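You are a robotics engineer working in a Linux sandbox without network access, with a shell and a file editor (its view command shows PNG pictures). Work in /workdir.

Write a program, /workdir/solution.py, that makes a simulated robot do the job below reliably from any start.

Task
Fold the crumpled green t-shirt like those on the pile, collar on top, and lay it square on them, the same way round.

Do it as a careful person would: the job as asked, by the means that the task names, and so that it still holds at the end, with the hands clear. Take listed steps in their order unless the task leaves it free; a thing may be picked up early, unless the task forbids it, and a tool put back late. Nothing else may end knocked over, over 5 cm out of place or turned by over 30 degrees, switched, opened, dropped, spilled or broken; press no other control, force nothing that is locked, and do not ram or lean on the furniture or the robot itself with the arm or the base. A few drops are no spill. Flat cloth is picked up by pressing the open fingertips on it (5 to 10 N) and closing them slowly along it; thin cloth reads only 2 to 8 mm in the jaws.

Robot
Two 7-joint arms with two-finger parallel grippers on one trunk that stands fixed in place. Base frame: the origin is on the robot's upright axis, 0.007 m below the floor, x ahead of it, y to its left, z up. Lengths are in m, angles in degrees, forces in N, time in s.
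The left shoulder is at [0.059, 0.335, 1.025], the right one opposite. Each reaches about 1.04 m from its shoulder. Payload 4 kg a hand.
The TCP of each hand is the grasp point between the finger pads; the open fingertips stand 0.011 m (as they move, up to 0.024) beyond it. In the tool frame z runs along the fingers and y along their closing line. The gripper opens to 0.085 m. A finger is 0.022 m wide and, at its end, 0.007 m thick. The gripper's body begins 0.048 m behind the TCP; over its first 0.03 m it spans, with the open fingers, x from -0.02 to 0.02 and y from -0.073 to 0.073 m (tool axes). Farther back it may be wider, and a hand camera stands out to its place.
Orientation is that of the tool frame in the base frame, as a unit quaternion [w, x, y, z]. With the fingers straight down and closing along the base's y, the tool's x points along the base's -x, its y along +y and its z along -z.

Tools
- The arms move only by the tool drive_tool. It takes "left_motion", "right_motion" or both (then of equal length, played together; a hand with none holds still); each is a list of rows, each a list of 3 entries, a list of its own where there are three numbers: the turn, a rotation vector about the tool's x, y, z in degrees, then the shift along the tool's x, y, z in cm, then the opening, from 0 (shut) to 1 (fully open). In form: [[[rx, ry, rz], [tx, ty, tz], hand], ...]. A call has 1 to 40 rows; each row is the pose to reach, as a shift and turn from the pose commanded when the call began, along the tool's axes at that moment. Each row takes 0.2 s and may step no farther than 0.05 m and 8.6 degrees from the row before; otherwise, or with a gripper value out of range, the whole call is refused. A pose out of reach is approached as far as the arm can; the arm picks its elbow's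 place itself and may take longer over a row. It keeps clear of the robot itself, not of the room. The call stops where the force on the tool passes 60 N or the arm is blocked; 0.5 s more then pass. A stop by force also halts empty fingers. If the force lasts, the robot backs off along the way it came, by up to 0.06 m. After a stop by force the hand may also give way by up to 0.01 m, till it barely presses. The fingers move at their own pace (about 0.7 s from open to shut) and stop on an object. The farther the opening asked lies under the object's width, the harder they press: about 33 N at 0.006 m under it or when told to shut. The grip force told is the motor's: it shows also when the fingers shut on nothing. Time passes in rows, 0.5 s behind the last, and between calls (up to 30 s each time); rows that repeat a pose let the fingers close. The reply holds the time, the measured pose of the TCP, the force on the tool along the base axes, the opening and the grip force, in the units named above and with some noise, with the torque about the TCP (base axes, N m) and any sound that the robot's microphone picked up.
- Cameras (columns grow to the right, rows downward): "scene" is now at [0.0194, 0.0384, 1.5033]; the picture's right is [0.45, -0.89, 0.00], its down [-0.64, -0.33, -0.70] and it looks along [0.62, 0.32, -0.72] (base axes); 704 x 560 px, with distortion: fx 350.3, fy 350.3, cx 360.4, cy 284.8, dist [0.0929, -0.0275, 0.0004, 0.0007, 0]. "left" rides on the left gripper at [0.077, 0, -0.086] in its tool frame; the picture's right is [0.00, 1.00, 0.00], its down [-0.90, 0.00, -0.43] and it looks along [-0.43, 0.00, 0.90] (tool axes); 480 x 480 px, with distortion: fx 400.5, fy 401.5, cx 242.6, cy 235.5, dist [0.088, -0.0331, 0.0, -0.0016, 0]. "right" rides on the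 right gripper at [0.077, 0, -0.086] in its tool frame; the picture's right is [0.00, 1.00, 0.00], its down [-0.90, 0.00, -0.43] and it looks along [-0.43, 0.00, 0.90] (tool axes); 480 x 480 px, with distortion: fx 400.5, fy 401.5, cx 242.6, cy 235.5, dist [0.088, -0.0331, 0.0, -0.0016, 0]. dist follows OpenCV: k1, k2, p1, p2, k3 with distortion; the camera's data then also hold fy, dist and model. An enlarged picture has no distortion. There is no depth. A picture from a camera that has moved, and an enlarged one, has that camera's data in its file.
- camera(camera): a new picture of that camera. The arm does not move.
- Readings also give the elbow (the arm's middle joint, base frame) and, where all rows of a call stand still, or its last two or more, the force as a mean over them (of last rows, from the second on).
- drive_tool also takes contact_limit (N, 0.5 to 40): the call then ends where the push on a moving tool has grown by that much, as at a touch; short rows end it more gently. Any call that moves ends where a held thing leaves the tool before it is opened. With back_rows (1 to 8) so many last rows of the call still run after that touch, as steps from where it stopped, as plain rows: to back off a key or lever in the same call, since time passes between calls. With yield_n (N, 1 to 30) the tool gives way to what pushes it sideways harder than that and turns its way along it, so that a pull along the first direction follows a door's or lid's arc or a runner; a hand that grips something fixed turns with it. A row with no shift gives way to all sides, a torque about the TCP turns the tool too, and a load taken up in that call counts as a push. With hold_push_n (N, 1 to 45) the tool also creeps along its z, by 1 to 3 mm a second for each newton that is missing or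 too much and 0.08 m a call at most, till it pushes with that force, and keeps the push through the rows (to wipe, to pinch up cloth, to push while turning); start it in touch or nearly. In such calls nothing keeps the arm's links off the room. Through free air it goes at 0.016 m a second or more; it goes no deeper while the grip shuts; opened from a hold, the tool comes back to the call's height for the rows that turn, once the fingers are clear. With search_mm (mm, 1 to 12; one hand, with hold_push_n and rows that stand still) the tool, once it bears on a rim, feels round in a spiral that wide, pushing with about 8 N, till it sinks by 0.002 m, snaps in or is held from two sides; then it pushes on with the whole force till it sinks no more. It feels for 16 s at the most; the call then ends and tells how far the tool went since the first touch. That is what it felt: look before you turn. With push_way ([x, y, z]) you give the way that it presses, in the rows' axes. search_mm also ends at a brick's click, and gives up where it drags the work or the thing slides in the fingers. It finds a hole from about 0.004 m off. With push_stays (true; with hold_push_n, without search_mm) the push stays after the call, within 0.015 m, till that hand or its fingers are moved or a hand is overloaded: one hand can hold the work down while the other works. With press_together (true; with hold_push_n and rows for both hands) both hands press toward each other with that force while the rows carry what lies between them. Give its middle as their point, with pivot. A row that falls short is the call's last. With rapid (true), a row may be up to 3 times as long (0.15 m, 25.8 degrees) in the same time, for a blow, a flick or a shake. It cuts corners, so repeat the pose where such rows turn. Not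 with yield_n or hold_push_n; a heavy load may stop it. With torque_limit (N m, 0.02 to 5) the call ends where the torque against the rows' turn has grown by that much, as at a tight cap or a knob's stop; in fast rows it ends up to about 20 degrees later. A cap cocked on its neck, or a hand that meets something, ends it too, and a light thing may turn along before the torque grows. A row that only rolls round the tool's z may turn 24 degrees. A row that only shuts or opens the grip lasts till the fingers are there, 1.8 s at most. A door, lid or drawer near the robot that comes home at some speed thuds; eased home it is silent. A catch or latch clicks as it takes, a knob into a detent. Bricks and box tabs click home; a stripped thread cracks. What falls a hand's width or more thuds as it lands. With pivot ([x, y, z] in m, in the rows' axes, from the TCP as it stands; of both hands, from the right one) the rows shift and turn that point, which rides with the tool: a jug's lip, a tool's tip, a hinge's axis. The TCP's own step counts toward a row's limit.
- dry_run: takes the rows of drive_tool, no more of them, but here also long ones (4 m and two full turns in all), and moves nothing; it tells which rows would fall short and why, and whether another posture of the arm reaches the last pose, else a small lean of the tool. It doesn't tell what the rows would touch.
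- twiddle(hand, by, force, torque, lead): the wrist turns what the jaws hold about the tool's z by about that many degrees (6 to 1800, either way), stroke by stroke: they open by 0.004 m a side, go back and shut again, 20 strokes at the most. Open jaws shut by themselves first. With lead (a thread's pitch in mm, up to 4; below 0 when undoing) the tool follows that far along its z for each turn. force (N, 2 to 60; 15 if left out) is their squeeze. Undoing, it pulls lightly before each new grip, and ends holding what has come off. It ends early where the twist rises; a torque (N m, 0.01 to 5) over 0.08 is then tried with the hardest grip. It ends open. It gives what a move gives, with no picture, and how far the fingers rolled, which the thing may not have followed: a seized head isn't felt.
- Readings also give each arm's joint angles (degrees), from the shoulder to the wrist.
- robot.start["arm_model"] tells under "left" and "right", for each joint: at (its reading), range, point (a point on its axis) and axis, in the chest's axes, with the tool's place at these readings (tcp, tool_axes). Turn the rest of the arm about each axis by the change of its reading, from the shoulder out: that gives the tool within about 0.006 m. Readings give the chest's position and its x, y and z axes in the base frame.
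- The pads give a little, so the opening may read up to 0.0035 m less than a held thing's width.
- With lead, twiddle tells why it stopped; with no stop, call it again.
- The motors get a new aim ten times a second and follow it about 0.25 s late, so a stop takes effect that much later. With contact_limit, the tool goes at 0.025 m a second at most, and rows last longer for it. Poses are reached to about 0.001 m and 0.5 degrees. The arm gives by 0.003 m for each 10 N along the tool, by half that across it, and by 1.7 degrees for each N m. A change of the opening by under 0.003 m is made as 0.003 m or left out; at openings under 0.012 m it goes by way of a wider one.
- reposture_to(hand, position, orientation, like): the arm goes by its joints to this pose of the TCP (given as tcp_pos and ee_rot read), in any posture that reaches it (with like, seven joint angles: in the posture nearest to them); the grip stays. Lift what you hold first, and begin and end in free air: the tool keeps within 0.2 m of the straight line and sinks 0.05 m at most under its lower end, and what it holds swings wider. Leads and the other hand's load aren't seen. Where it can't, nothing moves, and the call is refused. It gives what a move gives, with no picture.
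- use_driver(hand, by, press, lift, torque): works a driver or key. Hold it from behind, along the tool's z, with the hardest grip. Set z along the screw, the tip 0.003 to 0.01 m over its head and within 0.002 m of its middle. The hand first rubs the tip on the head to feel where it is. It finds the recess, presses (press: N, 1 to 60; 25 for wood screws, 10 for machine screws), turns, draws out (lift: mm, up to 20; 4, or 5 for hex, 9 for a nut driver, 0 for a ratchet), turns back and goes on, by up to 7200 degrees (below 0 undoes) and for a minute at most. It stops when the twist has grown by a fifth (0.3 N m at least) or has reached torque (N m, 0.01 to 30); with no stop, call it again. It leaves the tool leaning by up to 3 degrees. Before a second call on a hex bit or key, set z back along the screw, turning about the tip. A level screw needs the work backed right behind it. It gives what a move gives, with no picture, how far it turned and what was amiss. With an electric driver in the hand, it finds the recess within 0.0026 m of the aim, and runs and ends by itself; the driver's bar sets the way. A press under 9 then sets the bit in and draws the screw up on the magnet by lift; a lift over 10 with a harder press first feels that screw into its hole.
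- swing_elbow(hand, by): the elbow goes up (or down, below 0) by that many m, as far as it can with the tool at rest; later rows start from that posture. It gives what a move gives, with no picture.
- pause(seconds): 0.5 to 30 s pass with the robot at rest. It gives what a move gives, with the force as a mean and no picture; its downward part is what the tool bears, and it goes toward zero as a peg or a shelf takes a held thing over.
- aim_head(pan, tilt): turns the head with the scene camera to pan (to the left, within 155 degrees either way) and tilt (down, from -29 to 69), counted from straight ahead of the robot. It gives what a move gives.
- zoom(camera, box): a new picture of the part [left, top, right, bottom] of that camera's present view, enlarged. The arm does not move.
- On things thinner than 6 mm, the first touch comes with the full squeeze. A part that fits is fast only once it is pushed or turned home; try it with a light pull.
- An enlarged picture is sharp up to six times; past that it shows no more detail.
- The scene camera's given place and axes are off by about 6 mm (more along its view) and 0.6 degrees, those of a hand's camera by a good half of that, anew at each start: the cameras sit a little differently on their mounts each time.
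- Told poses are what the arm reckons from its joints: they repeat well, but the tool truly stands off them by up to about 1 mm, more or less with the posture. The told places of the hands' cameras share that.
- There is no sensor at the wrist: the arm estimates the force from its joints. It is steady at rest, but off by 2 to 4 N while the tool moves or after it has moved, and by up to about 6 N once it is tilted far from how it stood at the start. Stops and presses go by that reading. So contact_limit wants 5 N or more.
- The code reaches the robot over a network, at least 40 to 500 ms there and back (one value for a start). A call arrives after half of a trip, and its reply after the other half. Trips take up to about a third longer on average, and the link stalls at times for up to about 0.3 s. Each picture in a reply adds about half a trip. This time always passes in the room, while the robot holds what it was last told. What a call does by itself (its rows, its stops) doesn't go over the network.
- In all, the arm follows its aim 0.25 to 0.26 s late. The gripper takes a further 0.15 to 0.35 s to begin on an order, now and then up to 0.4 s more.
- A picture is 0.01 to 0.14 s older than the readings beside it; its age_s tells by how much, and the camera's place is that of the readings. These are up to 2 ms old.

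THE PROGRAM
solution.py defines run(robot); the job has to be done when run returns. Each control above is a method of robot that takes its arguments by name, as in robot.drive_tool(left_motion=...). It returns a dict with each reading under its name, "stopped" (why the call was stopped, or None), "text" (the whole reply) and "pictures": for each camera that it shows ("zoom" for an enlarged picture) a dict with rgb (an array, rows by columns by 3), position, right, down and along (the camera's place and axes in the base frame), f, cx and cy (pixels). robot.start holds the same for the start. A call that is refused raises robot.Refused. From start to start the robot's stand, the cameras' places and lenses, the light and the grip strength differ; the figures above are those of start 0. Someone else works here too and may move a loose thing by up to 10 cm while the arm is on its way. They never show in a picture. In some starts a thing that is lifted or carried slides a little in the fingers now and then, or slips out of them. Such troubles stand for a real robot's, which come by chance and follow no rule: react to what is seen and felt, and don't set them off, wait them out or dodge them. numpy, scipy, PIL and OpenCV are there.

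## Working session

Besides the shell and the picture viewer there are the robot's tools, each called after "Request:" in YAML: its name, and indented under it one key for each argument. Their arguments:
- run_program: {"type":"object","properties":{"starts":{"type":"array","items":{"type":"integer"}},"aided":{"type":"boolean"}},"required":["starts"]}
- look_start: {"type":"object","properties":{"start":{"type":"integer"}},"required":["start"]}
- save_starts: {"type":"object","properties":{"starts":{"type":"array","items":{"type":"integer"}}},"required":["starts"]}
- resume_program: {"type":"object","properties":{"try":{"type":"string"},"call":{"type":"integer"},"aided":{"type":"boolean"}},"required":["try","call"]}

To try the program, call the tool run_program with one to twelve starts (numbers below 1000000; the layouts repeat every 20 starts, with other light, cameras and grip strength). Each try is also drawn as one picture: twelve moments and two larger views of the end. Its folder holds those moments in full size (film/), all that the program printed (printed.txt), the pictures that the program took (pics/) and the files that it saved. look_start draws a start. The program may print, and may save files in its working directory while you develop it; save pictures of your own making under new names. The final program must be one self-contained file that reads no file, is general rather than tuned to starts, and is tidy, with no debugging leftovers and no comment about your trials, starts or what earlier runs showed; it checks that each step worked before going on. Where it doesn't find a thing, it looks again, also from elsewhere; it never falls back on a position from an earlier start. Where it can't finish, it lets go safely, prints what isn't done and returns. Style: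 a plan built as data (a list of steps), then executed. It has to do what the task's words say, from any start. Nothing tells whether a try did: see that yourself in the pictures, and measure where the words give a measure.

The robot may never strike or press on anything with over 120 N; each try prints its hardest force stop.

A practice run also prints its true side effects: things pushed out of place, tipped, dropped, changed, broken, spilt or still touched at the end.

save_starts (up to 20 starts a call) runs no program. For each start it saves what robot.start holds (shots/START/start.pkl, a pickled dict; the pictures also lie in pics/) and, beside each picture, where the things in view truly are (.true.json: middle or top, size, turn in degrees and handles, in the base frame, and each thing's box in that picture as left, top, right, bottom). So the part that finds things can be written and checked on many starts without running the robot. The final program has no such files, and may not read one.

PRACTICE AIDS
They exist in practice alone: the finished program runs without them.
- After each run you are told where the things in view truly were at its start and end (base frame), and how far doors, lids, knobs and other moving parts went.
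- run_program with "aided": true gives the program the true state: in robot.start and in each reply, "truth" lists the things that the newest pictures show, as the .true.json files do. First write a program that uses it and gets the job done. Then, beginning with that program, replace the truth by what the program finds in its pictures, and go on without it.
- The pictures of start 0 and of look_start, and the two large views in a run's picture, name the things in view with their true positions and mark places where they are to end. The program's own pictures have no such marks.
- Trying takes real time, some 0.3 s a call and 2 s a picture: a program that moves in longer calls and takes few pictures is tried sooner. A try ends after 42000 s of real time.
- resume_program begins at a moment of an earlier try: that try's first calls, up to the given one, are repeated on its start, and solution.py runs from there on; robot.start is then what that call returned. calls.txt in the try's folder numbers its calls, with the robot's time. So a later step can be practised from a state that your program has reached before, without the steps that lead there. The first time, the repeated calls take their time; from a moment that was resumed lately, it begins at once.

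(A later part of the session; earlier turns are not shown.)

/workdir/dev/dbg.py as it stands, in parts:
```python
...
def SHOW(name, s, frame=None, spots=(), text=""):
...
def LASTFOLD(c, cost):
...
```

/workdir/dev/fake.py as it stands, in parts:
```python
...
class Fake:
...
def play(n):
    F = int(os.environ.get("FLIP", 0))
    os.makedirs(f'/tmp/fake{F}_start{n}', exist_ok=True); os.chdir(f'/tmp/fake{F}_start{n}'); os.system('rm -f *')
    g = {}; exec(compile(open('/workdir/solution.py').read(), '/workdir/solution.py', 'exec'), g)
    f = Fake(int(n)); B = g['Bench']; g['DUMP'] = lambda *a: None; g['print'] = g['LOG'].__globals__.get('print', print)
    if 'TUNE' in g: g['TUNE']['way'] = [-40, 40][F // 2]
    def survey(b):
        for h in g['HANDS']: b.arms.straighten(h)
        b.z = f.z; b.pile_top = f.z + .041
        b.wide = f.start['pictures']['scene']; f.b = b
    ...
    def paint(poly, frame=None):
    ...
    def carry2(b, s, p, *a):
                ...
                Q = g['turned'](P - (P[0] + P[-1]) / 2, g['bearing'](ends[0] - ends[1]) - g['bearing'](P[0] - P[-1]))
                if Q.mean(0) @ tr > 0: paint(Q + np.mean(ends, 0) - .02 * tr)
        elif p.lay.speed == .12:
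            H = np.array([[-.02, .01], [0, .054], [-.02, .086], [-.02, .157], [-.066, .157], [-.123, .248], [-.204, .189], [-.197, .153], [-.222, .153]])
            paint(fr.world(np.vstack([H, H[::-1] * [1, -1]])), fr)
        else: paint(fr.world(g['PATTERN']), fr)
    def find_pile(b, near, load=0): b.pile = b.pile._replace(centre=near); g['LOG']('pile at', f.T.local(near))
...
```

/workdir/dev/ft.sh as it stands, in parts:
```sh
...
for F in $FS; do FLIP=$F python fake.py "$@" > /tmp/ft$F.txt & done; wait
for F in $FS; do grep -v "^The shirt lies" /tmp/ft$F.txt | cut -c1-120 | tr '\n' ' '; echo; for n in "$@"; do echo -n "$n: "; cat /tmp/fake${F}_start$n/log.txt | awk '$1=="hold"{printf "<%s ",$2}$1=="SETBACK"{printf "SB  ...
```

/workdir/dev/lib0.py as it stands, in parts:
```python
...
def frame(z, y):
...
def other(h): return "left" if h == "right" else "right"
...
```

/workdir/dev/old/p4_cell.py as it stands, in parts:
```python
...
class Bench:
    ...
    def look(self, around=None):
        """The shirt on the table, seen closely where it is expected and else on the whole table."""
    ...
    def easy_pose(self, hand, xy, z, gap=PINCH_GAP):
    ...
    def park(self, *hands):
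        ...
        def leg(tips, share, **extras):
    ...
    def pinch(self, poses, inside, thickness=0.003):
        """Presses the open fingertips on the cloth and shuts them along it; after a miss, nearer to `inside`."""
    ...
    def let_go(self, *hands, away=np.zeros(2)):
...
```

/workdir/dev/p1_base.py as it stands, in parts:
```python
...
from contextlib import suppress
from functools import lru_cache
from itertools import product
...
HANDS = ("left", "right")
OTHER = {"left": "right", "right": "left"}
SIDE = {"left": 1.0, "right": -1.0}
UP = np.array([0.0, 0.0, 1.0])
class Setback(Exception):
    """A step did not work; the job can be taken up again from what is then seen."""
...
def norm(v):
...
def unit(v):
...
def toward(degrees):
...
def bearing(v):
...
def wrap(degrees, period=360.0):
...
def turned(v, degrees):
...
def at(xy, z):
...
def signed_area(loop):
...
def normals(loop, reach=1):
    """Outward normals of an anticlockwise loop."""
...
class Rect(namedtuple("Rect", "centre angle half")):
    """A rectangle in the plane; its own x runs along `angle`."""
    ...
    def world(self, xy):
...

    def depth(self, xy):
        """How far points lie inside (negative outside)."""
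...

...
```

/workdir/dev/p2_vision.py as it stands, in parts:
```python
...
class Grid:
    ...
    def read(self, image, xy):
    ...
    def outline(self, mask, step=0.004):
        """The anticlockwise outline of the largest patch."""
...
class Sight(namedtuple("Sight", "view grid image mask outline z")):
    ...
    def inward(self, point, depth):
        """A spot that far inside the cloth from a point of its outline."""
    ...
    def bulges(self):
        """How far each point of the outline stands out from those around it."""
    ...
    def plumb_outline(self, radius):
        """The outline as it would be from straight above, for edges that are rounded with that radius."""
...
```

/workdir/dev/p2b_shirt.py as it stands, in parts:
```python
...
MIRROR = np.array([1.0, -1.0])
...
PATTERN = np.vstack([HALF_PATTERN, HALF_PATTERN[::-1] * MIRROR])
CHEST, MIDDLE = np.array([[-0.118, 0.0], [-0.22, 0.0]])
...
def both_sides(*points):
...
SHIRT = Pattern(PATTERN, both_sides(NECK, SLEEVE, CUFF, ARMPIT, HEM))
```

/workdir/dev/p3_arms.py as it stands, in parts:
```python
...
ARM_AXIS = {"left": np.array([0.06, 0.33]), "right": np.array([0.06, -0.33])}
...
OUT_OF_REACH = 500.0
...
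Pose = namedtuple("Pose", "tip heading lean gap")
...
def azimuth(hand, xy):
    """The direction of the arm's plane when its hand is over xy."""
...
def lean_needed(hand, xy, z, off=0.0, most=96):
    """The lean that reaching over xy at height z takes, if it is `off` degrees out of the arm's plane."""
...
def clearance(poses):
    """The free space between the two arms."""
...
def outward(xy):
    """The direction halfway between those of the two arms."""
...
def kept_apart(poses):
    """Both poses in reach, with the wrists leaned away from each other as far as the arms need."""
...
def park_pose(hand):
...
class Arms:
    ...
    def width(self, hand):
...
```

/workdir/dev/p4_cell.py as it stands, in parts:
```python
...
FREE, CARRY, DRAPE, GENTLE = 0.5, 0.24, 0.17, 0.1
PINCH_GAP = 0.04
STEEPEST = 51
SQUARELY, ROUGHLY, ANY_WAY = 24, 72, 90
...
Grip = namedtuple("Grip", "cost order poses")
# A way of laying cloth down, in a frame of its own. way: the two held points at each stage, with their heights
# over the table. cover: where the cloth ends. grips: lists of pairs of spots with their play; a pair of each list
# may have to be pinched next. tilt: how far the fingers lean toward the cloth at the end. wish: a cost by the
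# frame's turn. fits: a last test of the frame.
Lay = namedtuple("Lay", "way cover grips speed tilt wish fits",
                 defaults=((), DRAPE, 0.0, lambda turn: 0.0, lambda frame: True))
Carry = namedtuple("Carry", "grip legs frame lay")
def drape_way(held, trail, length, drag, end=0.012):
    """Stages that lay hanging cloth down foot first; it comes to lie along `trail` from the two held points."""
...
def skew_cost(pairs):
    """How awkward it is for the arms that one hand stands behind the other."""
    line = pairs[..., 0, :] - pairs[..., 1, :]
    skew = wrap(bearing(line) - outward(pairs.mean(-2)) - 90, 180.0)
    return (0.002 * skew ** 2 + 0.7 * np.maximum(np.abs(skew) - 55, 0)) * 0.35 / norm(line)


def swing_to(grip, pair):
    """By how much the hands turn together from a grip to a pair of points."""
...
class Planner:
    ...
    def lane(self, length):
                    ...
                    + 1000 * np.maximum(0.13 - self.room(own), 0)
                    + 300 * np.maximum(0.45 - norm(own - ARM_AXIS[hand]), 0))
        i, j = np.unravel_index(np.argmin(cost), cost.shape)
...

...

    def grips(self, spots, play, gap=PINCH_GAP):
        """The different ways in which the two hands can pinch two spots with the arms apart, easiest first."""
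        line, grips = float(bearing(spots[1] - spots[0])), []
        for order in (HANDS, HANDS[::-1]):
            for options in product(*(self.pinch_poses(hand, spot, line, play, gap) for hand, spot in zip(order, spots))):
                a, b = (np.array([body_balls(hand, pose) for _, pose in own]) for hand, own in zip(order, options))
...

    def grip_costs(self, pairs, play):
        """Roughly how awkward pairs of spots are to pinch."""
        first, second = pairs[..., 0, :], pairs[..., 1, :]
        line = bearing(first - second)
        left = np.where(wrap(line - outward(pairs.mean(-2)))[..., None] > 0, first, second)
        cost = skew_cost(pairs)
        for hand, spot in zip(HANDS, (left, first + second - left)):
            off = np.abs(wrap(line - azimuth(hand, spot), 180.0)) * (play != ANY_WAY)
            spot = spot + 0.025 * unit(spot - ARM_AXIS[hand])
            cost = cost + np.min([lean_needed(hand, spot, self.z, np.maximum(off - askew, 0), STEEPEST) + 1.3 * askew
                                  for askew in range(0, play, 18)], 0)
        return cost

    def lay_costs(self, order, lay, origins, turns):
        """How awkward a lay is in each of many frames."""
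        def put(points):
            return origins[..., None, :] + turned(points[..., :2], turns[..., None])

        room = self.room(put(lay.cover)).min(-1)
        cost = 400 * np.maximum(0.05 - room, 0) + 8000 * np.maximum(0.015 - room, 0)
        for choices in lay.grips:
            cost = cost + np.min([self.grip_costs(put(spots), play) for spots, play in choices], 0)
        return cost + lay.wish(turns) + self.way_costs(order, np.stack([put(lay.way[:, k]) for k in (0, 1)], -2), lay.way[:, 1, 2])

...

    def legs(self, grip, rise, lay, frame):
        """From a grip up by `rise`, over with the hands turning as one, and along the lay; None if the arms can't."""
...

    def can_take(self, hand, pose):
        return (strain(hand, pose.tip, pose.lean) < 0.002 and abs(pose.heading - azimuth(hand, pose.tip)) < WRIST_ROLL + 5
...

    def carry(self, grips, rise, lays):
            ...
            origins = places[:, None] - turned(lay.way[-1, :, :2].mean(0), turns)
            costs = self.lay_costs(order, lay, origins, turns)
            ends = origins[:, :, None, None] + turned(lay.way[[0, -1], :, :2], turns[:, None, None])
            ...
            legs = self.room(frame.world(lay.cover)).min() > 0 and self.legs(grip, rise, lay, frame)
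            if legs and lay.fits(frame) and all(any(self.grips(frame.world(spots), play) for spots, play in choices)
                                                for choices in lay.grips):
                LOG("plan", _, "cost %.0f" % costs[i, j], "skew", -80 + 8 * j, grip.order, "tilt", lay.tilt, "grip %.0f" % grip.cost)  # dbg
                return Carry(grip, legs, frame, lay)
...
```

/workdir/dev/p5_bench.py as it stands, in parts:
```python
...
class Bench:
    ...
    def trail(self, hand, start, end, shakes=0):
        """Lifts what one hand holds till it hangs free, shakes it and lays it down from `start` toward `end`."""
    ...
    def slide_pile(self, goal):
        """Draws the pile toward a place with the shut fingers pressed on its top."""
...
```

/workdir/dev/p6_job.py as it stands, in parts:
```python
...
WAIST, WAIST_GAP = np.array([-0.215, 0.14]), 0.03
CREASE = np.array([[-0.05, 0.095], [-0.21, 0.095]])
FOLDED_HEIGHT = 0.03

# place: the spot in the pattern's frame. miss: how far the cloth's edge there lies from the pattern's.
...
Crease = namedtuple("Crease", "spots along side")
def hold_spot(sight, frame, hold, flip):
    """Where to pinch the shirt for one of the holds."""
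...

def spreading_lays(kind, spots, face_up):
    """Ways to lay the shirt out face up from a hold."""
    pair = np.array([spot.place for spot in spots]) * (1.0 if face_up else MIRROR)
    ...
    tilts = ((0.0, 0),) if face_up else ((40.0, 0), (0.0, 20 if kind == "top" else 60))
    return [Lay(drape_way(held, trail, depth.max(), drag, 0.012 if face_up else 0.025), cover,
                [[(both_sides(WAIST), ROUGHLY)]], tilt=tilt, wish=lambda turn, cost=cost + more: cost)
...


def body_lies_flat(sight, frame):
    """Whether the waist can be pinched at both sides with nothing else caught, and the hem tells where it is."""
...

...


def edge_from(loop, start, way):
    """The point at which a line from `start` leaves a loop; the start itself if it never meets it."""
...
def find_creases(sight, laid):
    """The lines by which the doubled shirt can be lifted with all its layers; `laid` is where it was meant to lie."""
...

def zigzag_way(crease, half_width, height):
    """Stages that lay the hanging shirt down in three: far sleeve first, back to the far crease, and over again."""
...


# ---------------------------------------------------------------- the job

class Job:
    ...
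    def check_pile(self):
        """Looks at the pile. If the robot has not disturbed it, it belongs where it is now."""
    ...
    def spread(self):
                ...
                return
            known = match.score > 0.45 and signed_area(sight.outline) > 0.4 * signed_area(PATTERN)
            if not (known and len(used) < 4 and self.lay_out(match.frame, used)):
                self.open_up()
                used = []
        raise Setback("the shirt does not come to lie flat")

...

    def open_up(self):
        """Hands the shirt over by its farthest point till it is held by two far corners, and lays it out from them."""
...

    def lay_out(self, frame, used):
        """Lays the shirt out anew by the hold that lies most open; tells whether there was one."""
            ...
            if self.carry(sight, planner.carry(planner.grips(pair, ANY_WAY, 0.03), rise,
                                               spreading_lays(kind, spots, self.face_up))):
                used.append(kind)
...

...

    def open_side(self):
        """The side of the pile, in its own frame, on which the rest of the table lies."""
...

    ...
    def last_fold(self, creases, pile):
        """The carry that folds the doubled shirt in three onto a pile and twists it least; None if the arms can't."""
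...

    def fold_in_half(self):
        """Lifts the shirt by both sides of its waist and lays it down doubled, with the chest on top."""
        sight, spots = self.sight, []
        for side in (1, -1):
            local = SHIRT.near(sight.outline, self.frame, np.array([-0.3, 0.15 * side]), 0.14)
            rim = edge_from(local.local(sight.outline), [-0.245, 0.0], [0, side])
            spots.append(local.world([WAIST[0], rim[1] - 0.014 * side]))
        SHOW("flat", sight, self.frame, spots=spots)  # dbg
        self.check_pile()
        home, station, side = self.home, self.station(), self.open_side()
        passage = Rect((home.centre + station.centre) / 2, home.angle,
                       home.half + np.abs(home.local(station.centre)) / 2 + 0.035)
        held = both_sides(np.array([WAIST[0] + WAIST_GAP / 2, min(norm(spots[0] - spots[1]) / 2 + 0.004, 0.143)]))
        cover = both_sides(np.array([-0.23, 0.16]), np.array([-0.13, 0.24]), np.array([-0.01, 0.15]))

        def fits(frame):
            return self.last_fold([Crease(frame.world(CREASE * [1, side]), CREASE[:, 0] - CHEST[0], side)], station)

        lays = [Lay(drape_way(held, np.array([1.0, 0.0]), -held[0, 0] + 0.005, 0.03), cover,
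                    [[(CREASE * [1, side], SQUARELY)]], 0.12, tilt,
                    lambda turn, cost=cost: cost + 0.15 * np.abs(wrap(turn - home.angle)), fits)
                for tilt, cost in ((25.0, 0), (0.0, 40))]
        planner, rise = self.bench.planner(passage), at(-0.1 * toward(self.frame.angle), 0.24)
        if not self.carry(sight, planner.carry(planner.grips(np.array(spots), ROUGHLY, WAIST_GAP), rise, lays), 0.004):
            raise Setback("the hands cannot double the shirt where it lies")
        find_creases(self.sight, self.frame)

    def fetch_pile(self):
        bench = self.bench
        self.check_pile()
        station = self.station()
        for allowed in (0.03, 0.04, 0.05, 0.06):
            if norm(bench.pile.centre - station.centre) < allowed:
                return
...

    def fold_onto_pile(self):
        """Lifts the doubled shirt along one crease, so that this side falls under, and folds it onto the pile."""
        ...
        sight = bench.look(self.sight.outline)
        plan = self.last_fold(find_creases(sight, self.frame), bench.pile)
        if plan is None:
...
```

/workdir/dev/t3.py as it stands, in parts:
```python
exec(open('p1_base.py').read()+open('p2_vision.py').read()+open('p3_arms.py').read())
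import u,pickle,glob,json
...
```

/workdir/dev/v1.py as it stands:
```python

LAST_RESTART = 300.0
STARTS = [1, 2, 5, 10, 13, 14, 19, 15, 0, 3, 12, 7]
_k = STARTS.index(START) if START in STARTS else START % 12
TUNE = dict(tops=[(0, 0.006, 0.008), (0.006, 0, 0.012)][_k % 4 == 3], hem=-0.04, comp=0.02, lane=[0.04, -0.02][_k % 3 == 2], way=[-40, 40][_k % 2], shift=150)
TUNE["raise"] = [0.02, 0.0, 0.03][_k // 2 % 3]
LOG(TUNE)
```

```bash
cd /workdir/dev; python - <<'E'
s=open('p1_base.py').read()
s=s.replace('''    def depth(self, xy):''','''    def each(self, points):
        """`world` for a whole array of frames, with the points along the last axis but one."""
        return self.centre[..., None, :] + turned(np.asarray(points)[..., :2], np.asarray(self.angle)[..., None])

    def depth(self, xy):''')
open('p1_base.py','w').write(s)
s=open('p4_cell.py').read()
a=s.index("# A way of laying cloth"); b=s.index("Carry = ")
s=s[:a]+'''# A way of laying cloth down, in a frame of its own. way: the two held points at each stage, with their heights
# over the table. cover: where the cloth ends. tilt: how far the fingers lean toward the cloth at the end.
# later: roughly how awkward the next step is, for an array of frames. fits: whether it can be done, for one frame.
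Lay = namedtuple("Lay", "way cover speed tilt later fits", defaults=(None, lambda frame: True))
'''+s[b:]
s=s.replace('''    """How awkward it is for the arms that one hand stands behind the other."""''','''    """How awkward it is for the arms that one hand stands behind the other; the left hand's points come first."""''')
s=s.replace("outward(pairs.mean(-2)) - 90, 180.0)","outward(pairs.mean(-2)) - 90)")
a=s.index("    def grip_costs("); b=s.index("    def legs(")
s=s[:a]+'''    def grip_costs(self, pairs, play):
        """Roughly how awkward pairs of spots are to pinch, the first of each by the left hand."""
        line, cost = bearing(pairs[..., 0, :] - pairs[..., 1, :]), skew_cost(pairs)
        for k, hand in enumerate(HANDS):
            spot = pairs[..., k, :] + 0.02 * unit(pairs[..., k, :] - ARM_AXIS[hand])
            off = np.abs(wrap(line - azimuth(hand, spot), 180.0)) * (play != ANY_WAY)
            cost = cost + np.min([lean_needed(hand, spot, self.z, np.maximum(off - askew, 0), STEEPEST) + 1.3 * askew
                                  for askew in range(0, play, 18)], 0)
        return cost

    def lay_costs(self, order, lay, frames):
        """How awkward a lay is in each of many frames."""
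        room = self.room(frames.each(lay.cover)).min(-1)
        cost = 400 * np.maximum(0.05 - room, 0) + 8000 * np.maximum(0.015 - room, 0) + lay.later(frames)
        ways = np.stack([frames.each(lay.way[:, order.index(hand)]) for hand in HANDS], -2)
        for k, hand in enumerate(HANDS):
            cost = cost + 300 * np.maximum(0.42 - norm(ways[..., k, :] - ARM_AXIS[hand]).min(-1), 0)
            for stage, height in enumerate(lay.way[:, k, 2]):
                weight, most = (0.7, STEEPEST) if height < 0.08 else (0.25, 96)
                cost = cost + weight * lean_needed(hand, ways[..., stage, k, :], self.z + height, most=most)
        return cost + skew_cost(ways[..., [0, -1], :, :]).sum(-1)

'''+s[b:]
s=s.replace("self.lay_costs(order, lay, origins, turns)","self.lay_costs(order, lay, Rect(origins, turns, None))")
s=s.replace('''            if legs and lay.fits(frame) and all(any(self.grips(frame.world(spots), play) for spots, play in choices)
                                                for choices in lay.grips):
''','''            if legs and lay.fits(frame):
''')
s=s.replace('''    def grips(self, spots, play, gap=PINCH_GAP):''','''    def grips(self, spots, play, gap=PINCH_GAP, orders=(HANDS, HANDS[::-1])):''').replace('''        for order in (HANDS, HANDS[::-1]):
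            for options''','''        for order in orders:
            for options''')
s=s.replace('''                    + 300 * np.maximum(0.45 - norm(own - ARM_AXIS[hand]), 0))''','''                    + 600 * np.maximum(0.48 - norm(own - ARM_AXIS[hand]), 0)
                    + 600 * np.maximum(0.33 - norm(own - park_pose(hand).tip[:2]), 0))''')
open('p4_cell.py','w').write(s)

s=open('p6_job.py').read()
s=s.replace("def spreading_lays(kind, spots, face_up):\n    \"\"\"Ways to lay the shirt out face up from a hold.\"\"\"","def spreading_lays(planner, kind, spots, face_up):\n    \"\"\"Ways to lay the shirt out face up from a hold, so that each hand can then take its own side of the waist.\"\"\"")
a=s.index("    return [Lay(drape_way(held, trail"); b=s.index("def body_lies_flat")
s=s[:a]+'''    waist = both_sides(WAIST)
    return [Lay(drape_way(held, trail, depth.max(), drag, 0.012 if face_up else 0.025), cover, DRAPE, tilt,
                lambda frames, cost=cost + more: cost + planner.grip_costs(frames.each(waist), ROUGHLY),
                lambda frame: planner.grips(frame.world(waist), ROUGHLY, orders=[HANDS]))
            for drag, cost in ((0.05, 0), (-0.01, 25)) for tilt, more in tilts]


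def diagonal_lays(planner, span):
    """Ways to lay the shirt out from two far corners, so that both sleeves can then be reached."""
    def lay(way):
        sleeves = np.array([[[0.04, 0.2], [0.27, -0.09]], [[0.27, 0.09], [0.04, -0.2]]]) * [way, 1]
        return Lay(drape_way(both_sides(np.array([0.0, span / 2])), np.array([way, 0.0]), 0.28, 0.03),
                   both_sides(np.array([-0.02 * way, 0.25]), np.array([0.29 * way, 0.12])), DRAPE, 0.0,
                   lambda frames: TUNE["way"] * way + sum(planner.grip_costs(frames.each(pair), ANY_WAY) for pair in sleeves))

    return [lay(1.0), lay(-1.0)]


'''+s[b:]
a=s.index("            known = match.score"); b=s.index("        raise Setback(\"the shirt does not come")
s=s[:a]+'''            known = match.score > 0.45 and signed_area(sight.outline) > 0.4 * signed_area(PATTERN)
            if not (known and len(used) < 4 and self.lay_out(match.frame, used)):
                self.open_up(*(self.known_corner(match.frame) if known else self.any_corner()))
                used = []
'''+s[b:]
a=s.index("    def open_up(self):"); b=s.index("    def lay_out(")
s=s[:a]+'''    def can_pinch(self, hand, xy):
        bench = self.bench
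        return (lean_needed(hand, xy, bench.z, most=STEEPEST) < OUT_OF_REACH) & (bench.planner().room(xy) > 0.005)

    def any_corner(self):
        """A spot at a point that stands out from the heap, and the hands that take the shirt in turn from there."""
        sight = self.sight
        facing = np.sum(normals(sight.outline, 8) * unit(sight.view.eye[:2] - sight.outline), -1)
        left, right = (self.can_pinch(hand, sight.outline) for hand in HANDS)
        best = np.argmax(sight.bulges() + 0.02 * np.minimum(facing, 0) + (left | right))
        return sight.inward(sight.outline[best], 0.015), ["right" if right[best] else "left", *HANDS[::-1] * 2]

    def known_corner(self, frame):
        """The same for the clearest corner of the pattern. Each side has its hand, so that the collar ends far."""
        corners = [(hold_spot(self.sight, frame, hold, flip), HANDS[k if self.face_up else 1 - k])
                   for hold in (SLEEVE_TIP, HEM_CORNER) for k, flip in enumerate((1.0, MIRROR))]
        for spot, hand in sorted(corners, key=lambda corner: corner[0].miss):
            if spot.miss < 0.04 and self.can_pinch(hand, spot.xy):
                return spot.xy, [hand, OTHER[hand]] * 2
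        return self.any_corner()

    def open_up(self, spot, hands):
        """Takes the shirt by its farthest point again and again till two far corners are held, and lays it out."""
        bench, sight, arms = self.bench, self.sight, self.bench.arms
        planner = bench.planner()
        lane = planner.lane(0.54)
        onward = {hand: unit(lane[hand] - lane[OTHER[hand]]) for hand in HANDS}
        SHOW("heap", sight, spots=[spot])  # dbg
        for turn, (before, hand) in enumerate(zip([None] + hands, hands)):
            if before == hand:
                bench.let_go(before, away=0.035 * onward[before])
            bench.pinch({hand: easy_pose(hand, spot, bench.z)}, sight.outline.mean(0))
            if before == OTHER[hand]:
                bench.let_go(before, away=0.035 * onward[before])
                bench.park(before)
            bench.trail(hand, lane[OTHER[hand]] - TUNE["lane"] * onward[hand], lane[hand], shakes=3)
            sight = bench.look(np.vstack([end + 0.1 * toward(np.arange(0.0, 360, 45)) for end in lane.values()]))
            loop = sight.plumb_outline(0.005)
            lengths = norm(loop - arms.pose[hand].tip[:2])
            spot = sight.inward(loop[np.argmax(lengths + 2 * sight.bulges() - (lengths < lengths.max() - 0.04))], 0.015)
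            SHOW("rope", sight, spots=[spot], text="%.3f" % lengths.max())  # dbg
            if arms.width(hand) < 0.0008 or lengths.max() > 0.53:
                raise Setback("the shirt has slipped out of the fingers")
            if lengths.max() > 0.45 - 0.01 * turn:
                break
        grip = Grip(0.0, HANDS, {hand: arms.pose[hand], OTHER[hand]: easy_pose(OTHER[hand], spot, bench.z)})
        lays = diagonal_lays(planner, norm(at(spot, bench.z) - arms.pose[hand].tip) + 0.004)
        if not self.carry(sight, planner.carry([grip], 0.15 * UP, lays)):
            raise Setback("the hands cannot lay the shirt out from there")
        self.frame, self.face_up = None, False

'''+s[b:]
s=s.replace("spreading_lays(kind, spots, self.face_up)","spreading_lays(planner, kind, spots, self.face_up)")
a=s.index("    def open_side(self):"); b=s.index("    def fold_onto_pile")
s=s[:a]+'''    def fold_in_half(self):
        """Lifts the shirt by both sides of its waist and lays it down doubled, with the chest on top."""
        sight, spots = self.sight, []
        for side in (1, -1):
            local = SHIRT.near(sight.outline, self.frame, np.array([-0.3, 0.15 * side]), 0.14)
            rim = edge_from(local.local(sight.outline), [-0.245, 0.0], [0, side])
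            spots.append(local.world([WAIST[0], rim[1] - 0.014 * side]))
        SHOW("flat", sight, self.frame, spots=spots)  # dbg
        self.check_pile()
        planner, last = self.bench.planner(), LastFold(self.bench, self.home)
        held = both_sides(np.array([WAIST[0] + WAIST_GAP / 2, min(norm(spots[0] - spots[1]) / 2 + 0.004, 0.143)]))
        lays = [Lay(drape_way(held, np.array([1.0, 0.0]), -held[0, 0] + 0.005, 0.03), DOUBLED * [1.0, 0.88], 0.12, tilt,
                    lambda frames, cost=cost: cost + last.costs(frames), last.fits)
                for tilt, cost in ((25.0, 0), (0.0, 60))]
        grips, rise = planner.grips(np.array(spots), ROUGHLY, WAIST_GAP), at(-0.1 * toward(self.frame.angle), 0.24)
        if not self.carry(sight, planner.carry(grips, rise, lays), 0.004):
            raise Setback("the hands cannot double the shirt where it lies")
        find_creases(self.sight, self.frame)

    def fetch_pile(self):
        bench = self.bench
        self.check_pile()
        station = LastFold(bench, self.home).best_station(find_creases(self.sight, self.frame), self.sight.outline)
        if station is None:
            raise Setback("the hands cannot take the shirt to the pile from where it lies")
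        for allowed in (0.025, 0.035, 0.045, 0.06):
            if norm(bench.pile.centre - station.centre) < allowed:
                return
            self.pile_disturbed = True
            bench.slide_pile(station.centre)
        raise Setback("the pile does not follow the fingers")

'''+s[b:]
s=s.replace("plan = self.last_fold(find_creases(sight, self.frame), bench.pile)","_, plan = LastFold(bench, self.home).carry(find_creases(sight, self.frame), bench.pile)")
s=s.replace("FOLDED_HEIGHT = 0.03\n","DOUBLED = both_sides(*np.array([[-0.225, 0.16], [-0.204, 0.19], [-0.12, 0.24], [-0.01, 0.16], [0.0, 0.0], [-0.225, 0.0]]))\nFOLDED_HEIGHT = 0.03\n")
a=s.index("def zigzag_way("); b=s.index("# ---------------------------------------------------------------- the job")
s=s[:a]+'''class LastFold:
    """Plans the fold onto the pile. The pile is slid to a station for it, where both hands can work over it."""

    def __init__(self, bench, home):
        self.planner, self.home, self.height = bench.planner(), home, bench.pile_top - bench.z
        side = np.sign(home.local(bench.table.centre)[1])
        self.stations = []
        for far in np.arange(0.0, 0.46, 0.05):
            options = [home._replace(centre=home.world([slant * far, side * far])) for slant in np.linspace(-0.16, 0.16, 9)]
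            self.stations.append(min(options, key=lambda pile: norm(pile.centre)
                                     + 3 * max(0.035 - bench.table.depth(pile.corners()).min(), 0)))

    def lay(self, along, side):
        """Lays the hanging shirt down in three: the far sleeve first, back to the far crease, and over again."""
        pinched, half_width = PINCH_GAP / 2, self.home.half[1]
        chest, far, near = 2 * CREASE[0, 1] - pinched, -half_width - TUNE["comp"], half_width - pinched
        stages = [(far + 0.165, chest + 0.17, 1), (far + 0.155, chest + 0.155, 1), (far - 0.02, chest - 0.02, 1),
                  (far - 0.01, chest - 0.025, 1), (near - 0.02, 0.03, 0), (near, 0.016, 0)]
        way = [[[along[0] + 0.001, y * side, self.height + z + TUNE["raise"] * raised],
                [along[1] - 0.001, y * side, self.height + z]] for y, z, raised in stages]
        return Lay(np.array(way), None, 0.07, 25.0)

    def room(self, station, cloth):
        """How far points of the shirt keep from the pile on its way to a station."""
        passage = Rect((self.home.centre + station.centre) / 2, self.home.angle,
                       self.home.half + np.abs(self.home.local(station.centre)) / 2)
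        return -passage.depth(cloth).max(-1) - 0.025

    def twist(self, legs, side, pile):
        """By how much the fingers have to lean otherwise than is best for the cloth."""
        return sum(norm(legs[-1][hand].lean - turned([0.0, -25.0 * side], pile.angle)) + norm(legs[-3][hand].lean) / 2
                   for hand in HANDS) + TUNE["shift"] * norm(pile.centre - self.home.centre)

    @cached_property
    def twists(self):
        """The twist at each station, for each crease and each way of sharing it between the hands."""
        def twist(side, order, pile):
            headings = [pile.angle + 180.0 * round((azimuth(hand, pile.centre) - pile.angle) / 180) for hand in order]
            legs = self.planner.lay_legs(order, headings, self.lay(CREASE[:, 0] - CHEST[0], side), pile)
            return self.twist(legs, side, pile) if legs else OUT_OF_REACH

        return {(side, order): np.array([twist(side, order, pile) for pile in self.stations])
                for side, order in product((1, -1), (HANDS, HANDS[::-1]))}

    def costs(self, frames):
        """Roughly how awkward the fold is if the doubled shirt lies in each of many frames."""
        room = np.stack([self.room(station, frames.each(DOUBLED)) for station in self.stations], -1)
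        cramped = 8000 * np.maximum(0.02 - room, 0)
        return 0.1 * np.abs(wrap(frames.angle - self.home.angle)) + np.min(
            [(cramped + twists).min(-1)
             + self.planner.grip_costs(frames.each(CREASE[::int(SIDE[order[0]])] * [1, side]), SQUARELY) / 2
             for (side, order), twists in self.twists.items()], 0)

    def fits(self, frame):
        creases = [Crease(frame.world(CREASE * [1, side]), CREASE[:, 0] - CHEST[0], side) for side in (1, -1)]
        return self.best_station(creases, frame.world(DOUBLED), 1) is not None

    def best_station(self, creases, cloth, choices=3):
        free = [station for station in self.stations if self.room(station, cloth) > 0][-choices:]
        cost, plan = min((self.carry(creases, station) for station in free), key=lambda found: found[0], default=(0, None))
        return plan and plan.frame

    def carry(self, creases, pile):
        """The cost and the carry that fold the shirt onto a pile best; the carry is None if the arms can't."""
        options = [(np.inf, None)]
        for crease in creases:
            lay = self.lay(crease.along, crease.side)
            rise = at(0.08 * turned(unit(crease.spots[0] - crease.spots[1]), -90.0 * crease.side), 0.37)
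            for grip in self.planner.grips(crease.spots, SQUARELY):
                legs = self.planner.legs(grip, rise, lay, pile)
                if legs:
                    options.append((self.twist(legs, crease.side, pile) + grip.cost / 2, Carry(grip, legs, pile, lay)))
        if len(options) > 1: LASTFOLD(*min(options, key=lambda option: option[0])[::-1])  # dbg
        return min(options, key=lambda option: option[0])


'''+s[b:]
open('p6_job.py','w').write(s)

s=open('p4_cell.py').read()
a=s.index("    def legs("); b=s.index("    def can_take(")
s=s[:a]+'''    def leg(self, order, tips, headings, leans, speed):
        """A leg to two points with the arms apart; None if they can't get there."""
        poses = kept_apart({hand: Pose(*parts, 0.0) for hand, *parts in zip(order, tips, headings, leans)})
        if clearance(poses) > 0.013 and all(self.can_take(hand, pose) for hand, pose in poses.items()):
            return {**poses, "speed": speed}
        return None

    def lay_legs(self, order, headings, lay, frame):
        way = at(frame.world(lay.way[..., :2]), self.z + lay.way[..., 2])
        tilt, legs = lay.tilt * unit((way[-2] - way[-1]).mean(0)[:2]), []
        for stage in reversed(range(len(way))):
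            legs.insert(0, self.leg(order, way[stage], headings, [tilt * (stage >= len(way) - 2)] * 2, lay.speed))
            if legs[0] is None:
                return None
        return legs

    def legs(self, grip, rise, lay, frame):
        """From a grip up by `rise`, over with the hands turning as one, and along the lay; None if the arms can't."""
        start, headings, leans, _ = (np.array(part) for part in zip(*(grip.poses[hand] for hand in grip.order)))
        goal = at(frame.world(lay.way[0, :, :2]), self.z + lay.way[0, :, 2])
        swing = swing_to(grip, goal)
        laying = self.lay_legs(grip.order, headings + swing, lay, frame)
        if laying is None:
            return None
        while norm(rise[:2]) > 0.01 and any(lean_needed(hand, tip, tip[2]) > 70
                                            for hand, tip in zip(grip.order, start + rise)):
            rise = rise * [0.6, 0.6, 1.0]
        marks = [(start + 0.15 * rise, 0.0, GENTLE), (start + rise, 0.0, CARRY)]
        for share, speed in ((0.25, CARRY), (0.5, CARRY), (0.7, CARRY), (0.88, DRAPE)):
            middle = (1 - share) * (start.mean(0) + rise) + share * goal.mean(0)
            span = (1 - share) * norm(start[0] - start[1]) + share * norm(goal[0, :2] - goal[1, :2])
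            half = at(span / 2 * toward(bearing(start[0] - start[1]) + share * swing), 0.0)
            marks.append(([middle + half, middle - half], share, speed))
        lifting = [self.leg(grip.order, tips, headings + share * swing, (1 - share) * turned(leans, share * swing), speed)
                   for tips, share, speed in marks]
        settling = [{**laying[0], "speed": 0.06}, {**laying[0], "rows": 2}]
        return lifting + settling + laying[1:] if all(lifting) else None

'''+s[b:]
open('p4_cell.py','w').write(s)
s=open('p1_base.py').read()
s=s.replace("import lru_cache","import cached_property, lru_cache")
open('p1_base.py','w').write(s)
s=open('fake.py').read()
s=s.replace("g['print'] = g['LOG'].__globals__.get('print', print)","g['MOST_SETBACKS'] = 0")
s=s.replace("if Q.mean(0) @ tr > 0: paint(Q + np.mean(ends, 0) - .02 * tr)","""if Q.mean(0) @ tr > 0:
                    f.n = getattr(f, 'n', 0) + 1; right_way = F < 2 or f.n > 1
                    o = np.mean(ends, 0) - .02 * tr; an = g['bearing'](ends[0] - ends[1]) - g['bearing'](P[0] - P[-1])
                    away = tr @ g['turned'](L[-1]['left'].tip[:2] - L[-1]['right'].tip[:2], -90.) > 0
                    paint(Q + o, g['Rect'](o - g['turned']((P[0] + P[-1]) / 2, an), an, None) if away == right_way else None)""")
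s=s.replace("[-40, 40][F // 2]","0")
open('fake.py','w').write(s)
E
sed -i 's/shift=150/shift=60/' v1.py; sed -i 's/grep -v "^The shirt lies" \/tmp\/ft$F.txt | cut -c1-120/grep -v "^The shirt lies\\|clock" \/tmp\/ft$F.txt | cut -c1-60/' ft.sh; sh b.sh v1.py; time FS="0 3" sh ft.sh 1 0 3 7 14 15 19 27 108; grep -h -A20 Traceback /tmp/fake0_start1/log.txt
```

```text
1: #0 c43 sk0 g0 T0 t0 @2 | <top #0 c57 sk0 g3 T40 t0 @2 | #0 c144 sk-24 g15 T25 t2 @-22 | @2 | LF c111 g85 sw23 T25 s1 -0.124] push 9 right short 0.000 
0: #0 c106 sk0 g0 T0 t0 @-48 | <top #0 c118 sk-24 g18 T40 t0 @-72 | #0 c208 sk48 g30 T25 t3 @0 | @2 | LF c93 g32 sw1 T25 s1 -0.273] push 9 left short 0.000 
3: #0 c114 sk-8 g0 T0 t0 @-59 | <top #0 c122 sk-24 g12 T40 t0 @-75 | #0 c220 sk40 g27 T25 t3 @-11 | @2 | LF c98 g34 sw12 T25 s1 -0.323] push 9 left short 0.000 
7: #0 c107 sk8 g0 T0 t0 @-32 | <top #0 c145 sk-32 g21 T40 t1 @-72 | #0 c189 sk40 g17 T25 t3 @-0 | @2 | LF c96 g35 sw1 T25 s1 -0.124] push 36 left short 0.000 
14: #0 c43 sk0 g0 T0 t0 @-0 | <top #0 c57 sk0 g6 T40 t0 @-0 | #0 c134 sk-8 g15 T25 t4 @-8 | @2 | LF c112 g41 sw10 T25 s-1 -0.273] push 9 right short 0.000 
15: #0 c145 sk0 g0 T0 t0 @-4 | <top #0 c345 sk0 g45 T0 t0 @-4 | #2 c387 sk0 g162 T25 t3 @-4 | @2 | LF c153 g74 sw6 T25 s1 -0.174] push 39 right short 0.000 
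19: #0 c89 sk8 g0 T0 t0 @4 | <top #0 c172 sk8 g21 T40 t0 @4 | #0 c233 sk-16 g74 T25 t4 @-20 | @2 | LF c132 g62 sw22 T25 s-1 -0.174] push 26 left short 0.000 
27: #0 c114 sk8 g0 T0 t0 @-32 | <top #0 c150 sk-32 g21 T40 t1 @-72 | #0 c188 sk40 g17 T25 t3 @-0 | @2 | LF c80 g34 sw2 T25 s1 -0.373] 
108: #0 c36 sk0 g0 T0 t0 @-6 | <top #0 c62 sk0 g3 T40 t0 @-6 | #0 c142 sk-8 g15 T25 t3 @-14 | @2 | LF c113 g34 sw16 T25 s-1 -0.174] push 9 right short 0.000 
Stopped, since the hands cannot double the shirt where it li Stopped, since the hands cannot double the shirt where it li 
1: #0 c43 sk0 g0 T0 t0 @2 | <top #0 c234 sk24 g3 T0 t0 @-154 | #13 c176 sk-32 g14 T25 t4 @150 | @2 | LF c132 g54 sw-149 T25 s1 -0.024] push 9 right short 0.000 
0: #0 c106 sk0 g0 T0 t0 @-48 | <top #18 c499 sk24 g9 T0 t0 @156 | t14 SB 
3: #0 c114 sk-8 g0 T0 t0 @-59 | <top t1 <side #0 c360 sk-48 g15 T0 t0 @-25 | #0 c312 sk40 g121 T25 t3 @-11 | @2 | LF c98 g34 sw12 T25 s1 -0.323] push 9 left short 0.000 
7: #0 c107 sk8 g0 T0 t0 @-32 | <top #2 c454 sk24 g12 T0 t0 @164 | t19 SB 
14: #0 c43 sk0 g0 T0 t0 @-0 | <top #0 c232 sk-24 g3 T0 t0 @156 | #20 c172 sk-40 g14 T25 t6 @140 | @2 | LF c123 g54 sw-138 T25 s1 -0.224] push 9 right short 0.000 
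15: #0 c145 sk0 g0 T0 t0 @-4 | <top t1 <side t0 #0 c145 sk0 g0 T0 t0 @-4 | <top #0 c348 sk0 g48 T0 t0 @-4 | #2 c387 sk0 g162 T25 t3 @-4 | @2 | LF c153 g74 sw6 T25 s1 -0.174] push 39 right short 0.000 
19: #0 c89 sk8 g0 T0 t0 @4 | <top #0 c314 sk0 g6 T0 t0 @176 | #45 c239 sk-48 g25 T25 t7 @128 | @2 | LF c150 g115 sw-126 T25 s1 -0.224] push 19 right short 0.000 
27: #0 c114 sk8 g0 T0 t0 @-32 | <top #0 c459 sk24 g15 T0 t0 @164 | #59 c341 sk-64 g88 T25 t11 @76 | @2 | LF c89 g62 sw-74 T25 s1 -0.323] push 9 left short 0.000 
108: #0 c36 sk0 g0 T0 t0 @-6 | <top #1 c219 sk-24 g0 T0 t0 @150 | #16 c160 sk-48 g11 T25 t5 @126 | @2 | LF c112 g54 sw-124 T25 s1 -0.074] push 9 right short 0.000 
real	1m44.830s
user	2m40.840s
sys	0m2.369s
```

```bash
cd /workdir/dev; ls -la; wc -l p*.py dbg.py v1.py; cat b.sh ft.sh; cat p1_base.py
```

```text
total 296
drwxr-xr-x 3 agent agent  4096 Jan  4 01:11 .
drwxr-xr-x 7 agent agent  4096 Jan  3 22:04 ..
-rw-r--r-- 1 agent agent   713 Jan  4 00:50 D.py
-rw-r--r-- 1 agent agent   591 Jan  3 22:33 L.py
-rw-r--r-- 1 agent agent    61 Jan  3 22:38 b.sh
-rw-r--r-- 1 agent agent  4592 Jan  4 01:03 dbg.py
-rw-r--r-- 1 agent agent  1065 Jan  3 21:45 e1.py
-rw-r--r-- 1 agent agent  2825 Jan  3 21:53 e2.py
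-rw-r--r-- 1 agent agent  2725 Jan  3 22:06 e3.py
-rw-r--r-- 1 agent agent  4237 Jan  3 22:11 e4.py
-rw-r--r-- 1 agent agent 12754 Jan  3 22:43 e5.py
-rw-r--r-- 1 agent agent  1961 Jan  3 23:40 e6.py
-rw-r--r-- 1 agent agent 17103 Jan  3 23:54 e7.py
-rw-r--r-- 1 agent agent  5976 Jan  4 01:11 fake.py
-rw-r--r-- 1 agent agent   714 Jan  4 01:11 ft.sh
-rw-r--r-- 1 agent agent   800 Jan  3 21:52 lay.py
-rw-r--r-- 1 agent agent  4851 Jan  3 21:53 lib0.py
-rw-r--r-- 1 agent agent   777 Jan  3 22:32 mont.py
drwxr-xr-x 2 agent agent  4096 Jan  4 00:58 old
-rw-r--r-- 1 agent agent 17771 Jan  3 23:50 old_p4_008.txt
-rw-r--r-- 1 agent agent  3377 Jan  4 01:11 p1_base.py
-rw-r--r-- 1 agent agent 11706 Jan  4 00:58 p2_vision.py
-rw-r--r-- 1 agent agent  5455 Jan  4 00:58 p2b_shirt.py
-rw-r--r-- 1 agent agent 11510 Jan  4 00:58 p3_arms.py
-rw-r--r-- 1 agent agent 11582 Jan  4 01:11 p4_cell.py
-rw-r--r-- 1 agent agent 17236 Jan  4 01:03 p5_bench.py
-rw-r--r-- 1 agent agent 26839 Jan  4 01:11 p6_job.py
-rw-r--r-- 1 agent agent   580 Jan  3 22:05 t1.py
-rw-r--r-- 1 agent agent  1203 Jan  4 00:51 t10.py
-rw-r--r-- 1 agent agent  1599 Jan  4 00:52 t11.py
-rw-r--r-- 1 agent agent   939 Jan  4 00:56 t12.py
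-rw-r--r-- 1 agent agent  1448 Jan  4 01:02 t13.py
-rw-r--r-- 1 agent agent  1368 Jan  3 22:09 t2.py
-rw-r--r-- 1 agent agent   630 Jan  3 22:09 t3.py
-rw-r--r-- 1 agent agent  1018 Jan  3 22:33 t4.py
-rw-r--r-- 1 agent agent  1135 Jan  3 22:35 t5.py
-rw-r--r-- 1 agent agent   525 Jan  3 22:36 t6.py
-rw-r--r-- 1 agent agent   798 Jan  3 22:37 t7.py
-rw-r--r-- 1 agent agent  1422 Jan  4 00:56 t8.py
-rw-r--r-- 1 agent agent   745 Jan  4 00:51 t9.py
-rw-r--r-- 1 agent agent   961 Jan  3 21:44 u.py
-rw-r--r-- 1 agent agent   349 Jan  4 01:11 v1.py
  112 p1_base.py
  245 p2_vision.py
   90 p2b_shirt.py
  241 p3_arms.py
  187 p4_cell.py
  335 p5_bench.py
  473 p6_job.py
   72 dbg.py
    7 v1.py
 1762 total
cd /workdir/dev; cat p[0-9]*.py dbg.py "$@" > ../solution.py
export OMP_NUM_THREADS=1
FS=${FS:-"1 3"}
for F in $FS; do FLIP=$F python fake.py "$@" > /tmp/ft$F.txt & done; wait
for F in $FS; do grep -v "^The shirt lies\|clock" /tmp/ft$F.txt | cut -c1-60 | tr '\n' ' '; echo; for n in "$@"; do echo -n "$n: "; cat /tmp/fake${F}_start$n/log.txt | awk '$1=="hold"{printf "<%s ",$2}$1=="SETBACK"{printf "SB "}$1=="at"{printf "@%s | ",$2}$1=="plan"&&$2=="time"{printf "t%.0f ",$3;next}$1=="plan"{printf "#%s c%s sk%d g%s T%d ",$2,$4,$6,$NF,$(NF-2)}$1=="last"{l=sprintf("LF c%s g%s sw%s T%s s%s",$4,$6,$8,$10,$12)}$1=="STEP"&&$2=="have"&&$3=="it"{printf "%s %s ",l,p}$1=="pile"{p=$NF}$1=="push"{printf "push %.0f %s short %.3f ",$2,$3,$NF}' | cut -c1-300; echo; done | grep .; done
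"""Spread a crumpled t-shirt, fold it to the size of the pile beside it and lay it on that pile."""

from collections import namedtuple
from contextlib import suppress
from functools import cached_property, lru_cache
from itertools import product

import cv2
import numpy as np
from scipy import ndimage, optimize
from scipy.spatial import cKDTree
from scipy.spatial.transform import Rotation

HANDS = ("left", "right")
OTHER = {"left": "right", "right": "left"}
SIDE = {"left": 1.0, "right": -1.0}
UP = np.array([0.0, 0.0, 1.0])


class Setback(Exception):
    """A step did not work; the job can be taken up again from what is then seen."""


class GiveUp(Exception):
    """The job cannot be finished."""


# ---------------------------------------------------------------- plane geometry

def norm(v):
    return np.linalg.norm(v, axis=-1)


def unit(v):
    v = np.asarray(v, float)
    return v / np.maximum(norm(v), 1e-9)[..., None]


def toward(degrees):
    a = np.radians(degrees)
    return np.stack([np.cos(a), np.sin(a)], -1)


def bearing(v):
    v = np.asarray(v, float)
    return np.degrees(np.arctan2(v[..., 1], v[..., 0]))


def wrap(degrees, period=360.0):
    return (degrees + period / 2) % period - period / 2


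def turned(v, degrees):
    v, d = np.asarray(v, float), toward(degrees)
    return np.stack([v[..., 0] * d[..., 0] - v[..., 1] * d[..., 1],
                     v[..., 0] * d[..., 1] + v[..., 1] * d[..., 0]], -1)


def at(xy, z):
    xy = np.asarray(xy, float)[..., :2]
    return np.concatenate([xy, np.broadcast_to(z, xy.shape[:-1])[..., None]], -1)


def resample(loop, step):
    """Evenly spaced points along a closed polygon."""
    closed = np.vstack([loop, loop[:1]])
    run = np.r_[0, np.cumsum(norm(np.diff(closed, axis=0)))]
    marks = np.linspace(0, run[-1], max(8, int(run[-1] / step)), endpoint=False)
    return np.column_stack([np.interp(marks, run, closed[:, k]) for k in (0, 1)])


def signed_area(loop):
    ahead = np.roll(loop, -1, 0)
    return 0.5 * float(np.sum(loop[:, 0] * ahead[:, 1] - loop[:, 1] * ahead[:, 0]))


def normals(loop, reach=1):
    """Outward normals of an anticlockwise loop."""
    return turned(unit(np.roll(loop, -reach, 0) - np.roll(loop, reach, 0)), -90.0)


class Rect(namedtuple("Rect", "centre angle half")):
    """A rectangle in the plane; its own x runs along `angle`."""

    def local(self, xy):
        return turned(np.asarray(xy)[..., :2] - self.centre, -self.angle)

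    def world(self, xy):
        return self.centre + turned(xy, self.angle)

    def each(self, points):
        """`world` for a whole array of frames, with the points along the last axis but one."""
        return self.centre[..., None, :] + turned(np.asarray(points)[..., :2], np.asarray(self.angle)[..., None])

    def depth(self, xy):
        """How far points lie inside (negative outside)."""
        over = np.abs(self.local(xy)) - self.half
        return -(norm(np.maximum(over, 0)) + np.minimum(over.max(-1), 0))

    def corners(self):
        return self.world(np.array([[1, 1], [-1, 1], [-1, -1], [1, -1]]) * self.half)


def hull(points):
    return np.float64(cv2.approxPolyDP(cv2.convexHull(np.float32(points)), 0.005, True)[:, 0])


def bounding_rect(points):
    centre, size, angle = cv2.minAreaRect(np.float32(points))
    return Rect(np.array(centre), float(angle), np.array(size) / 2)
```

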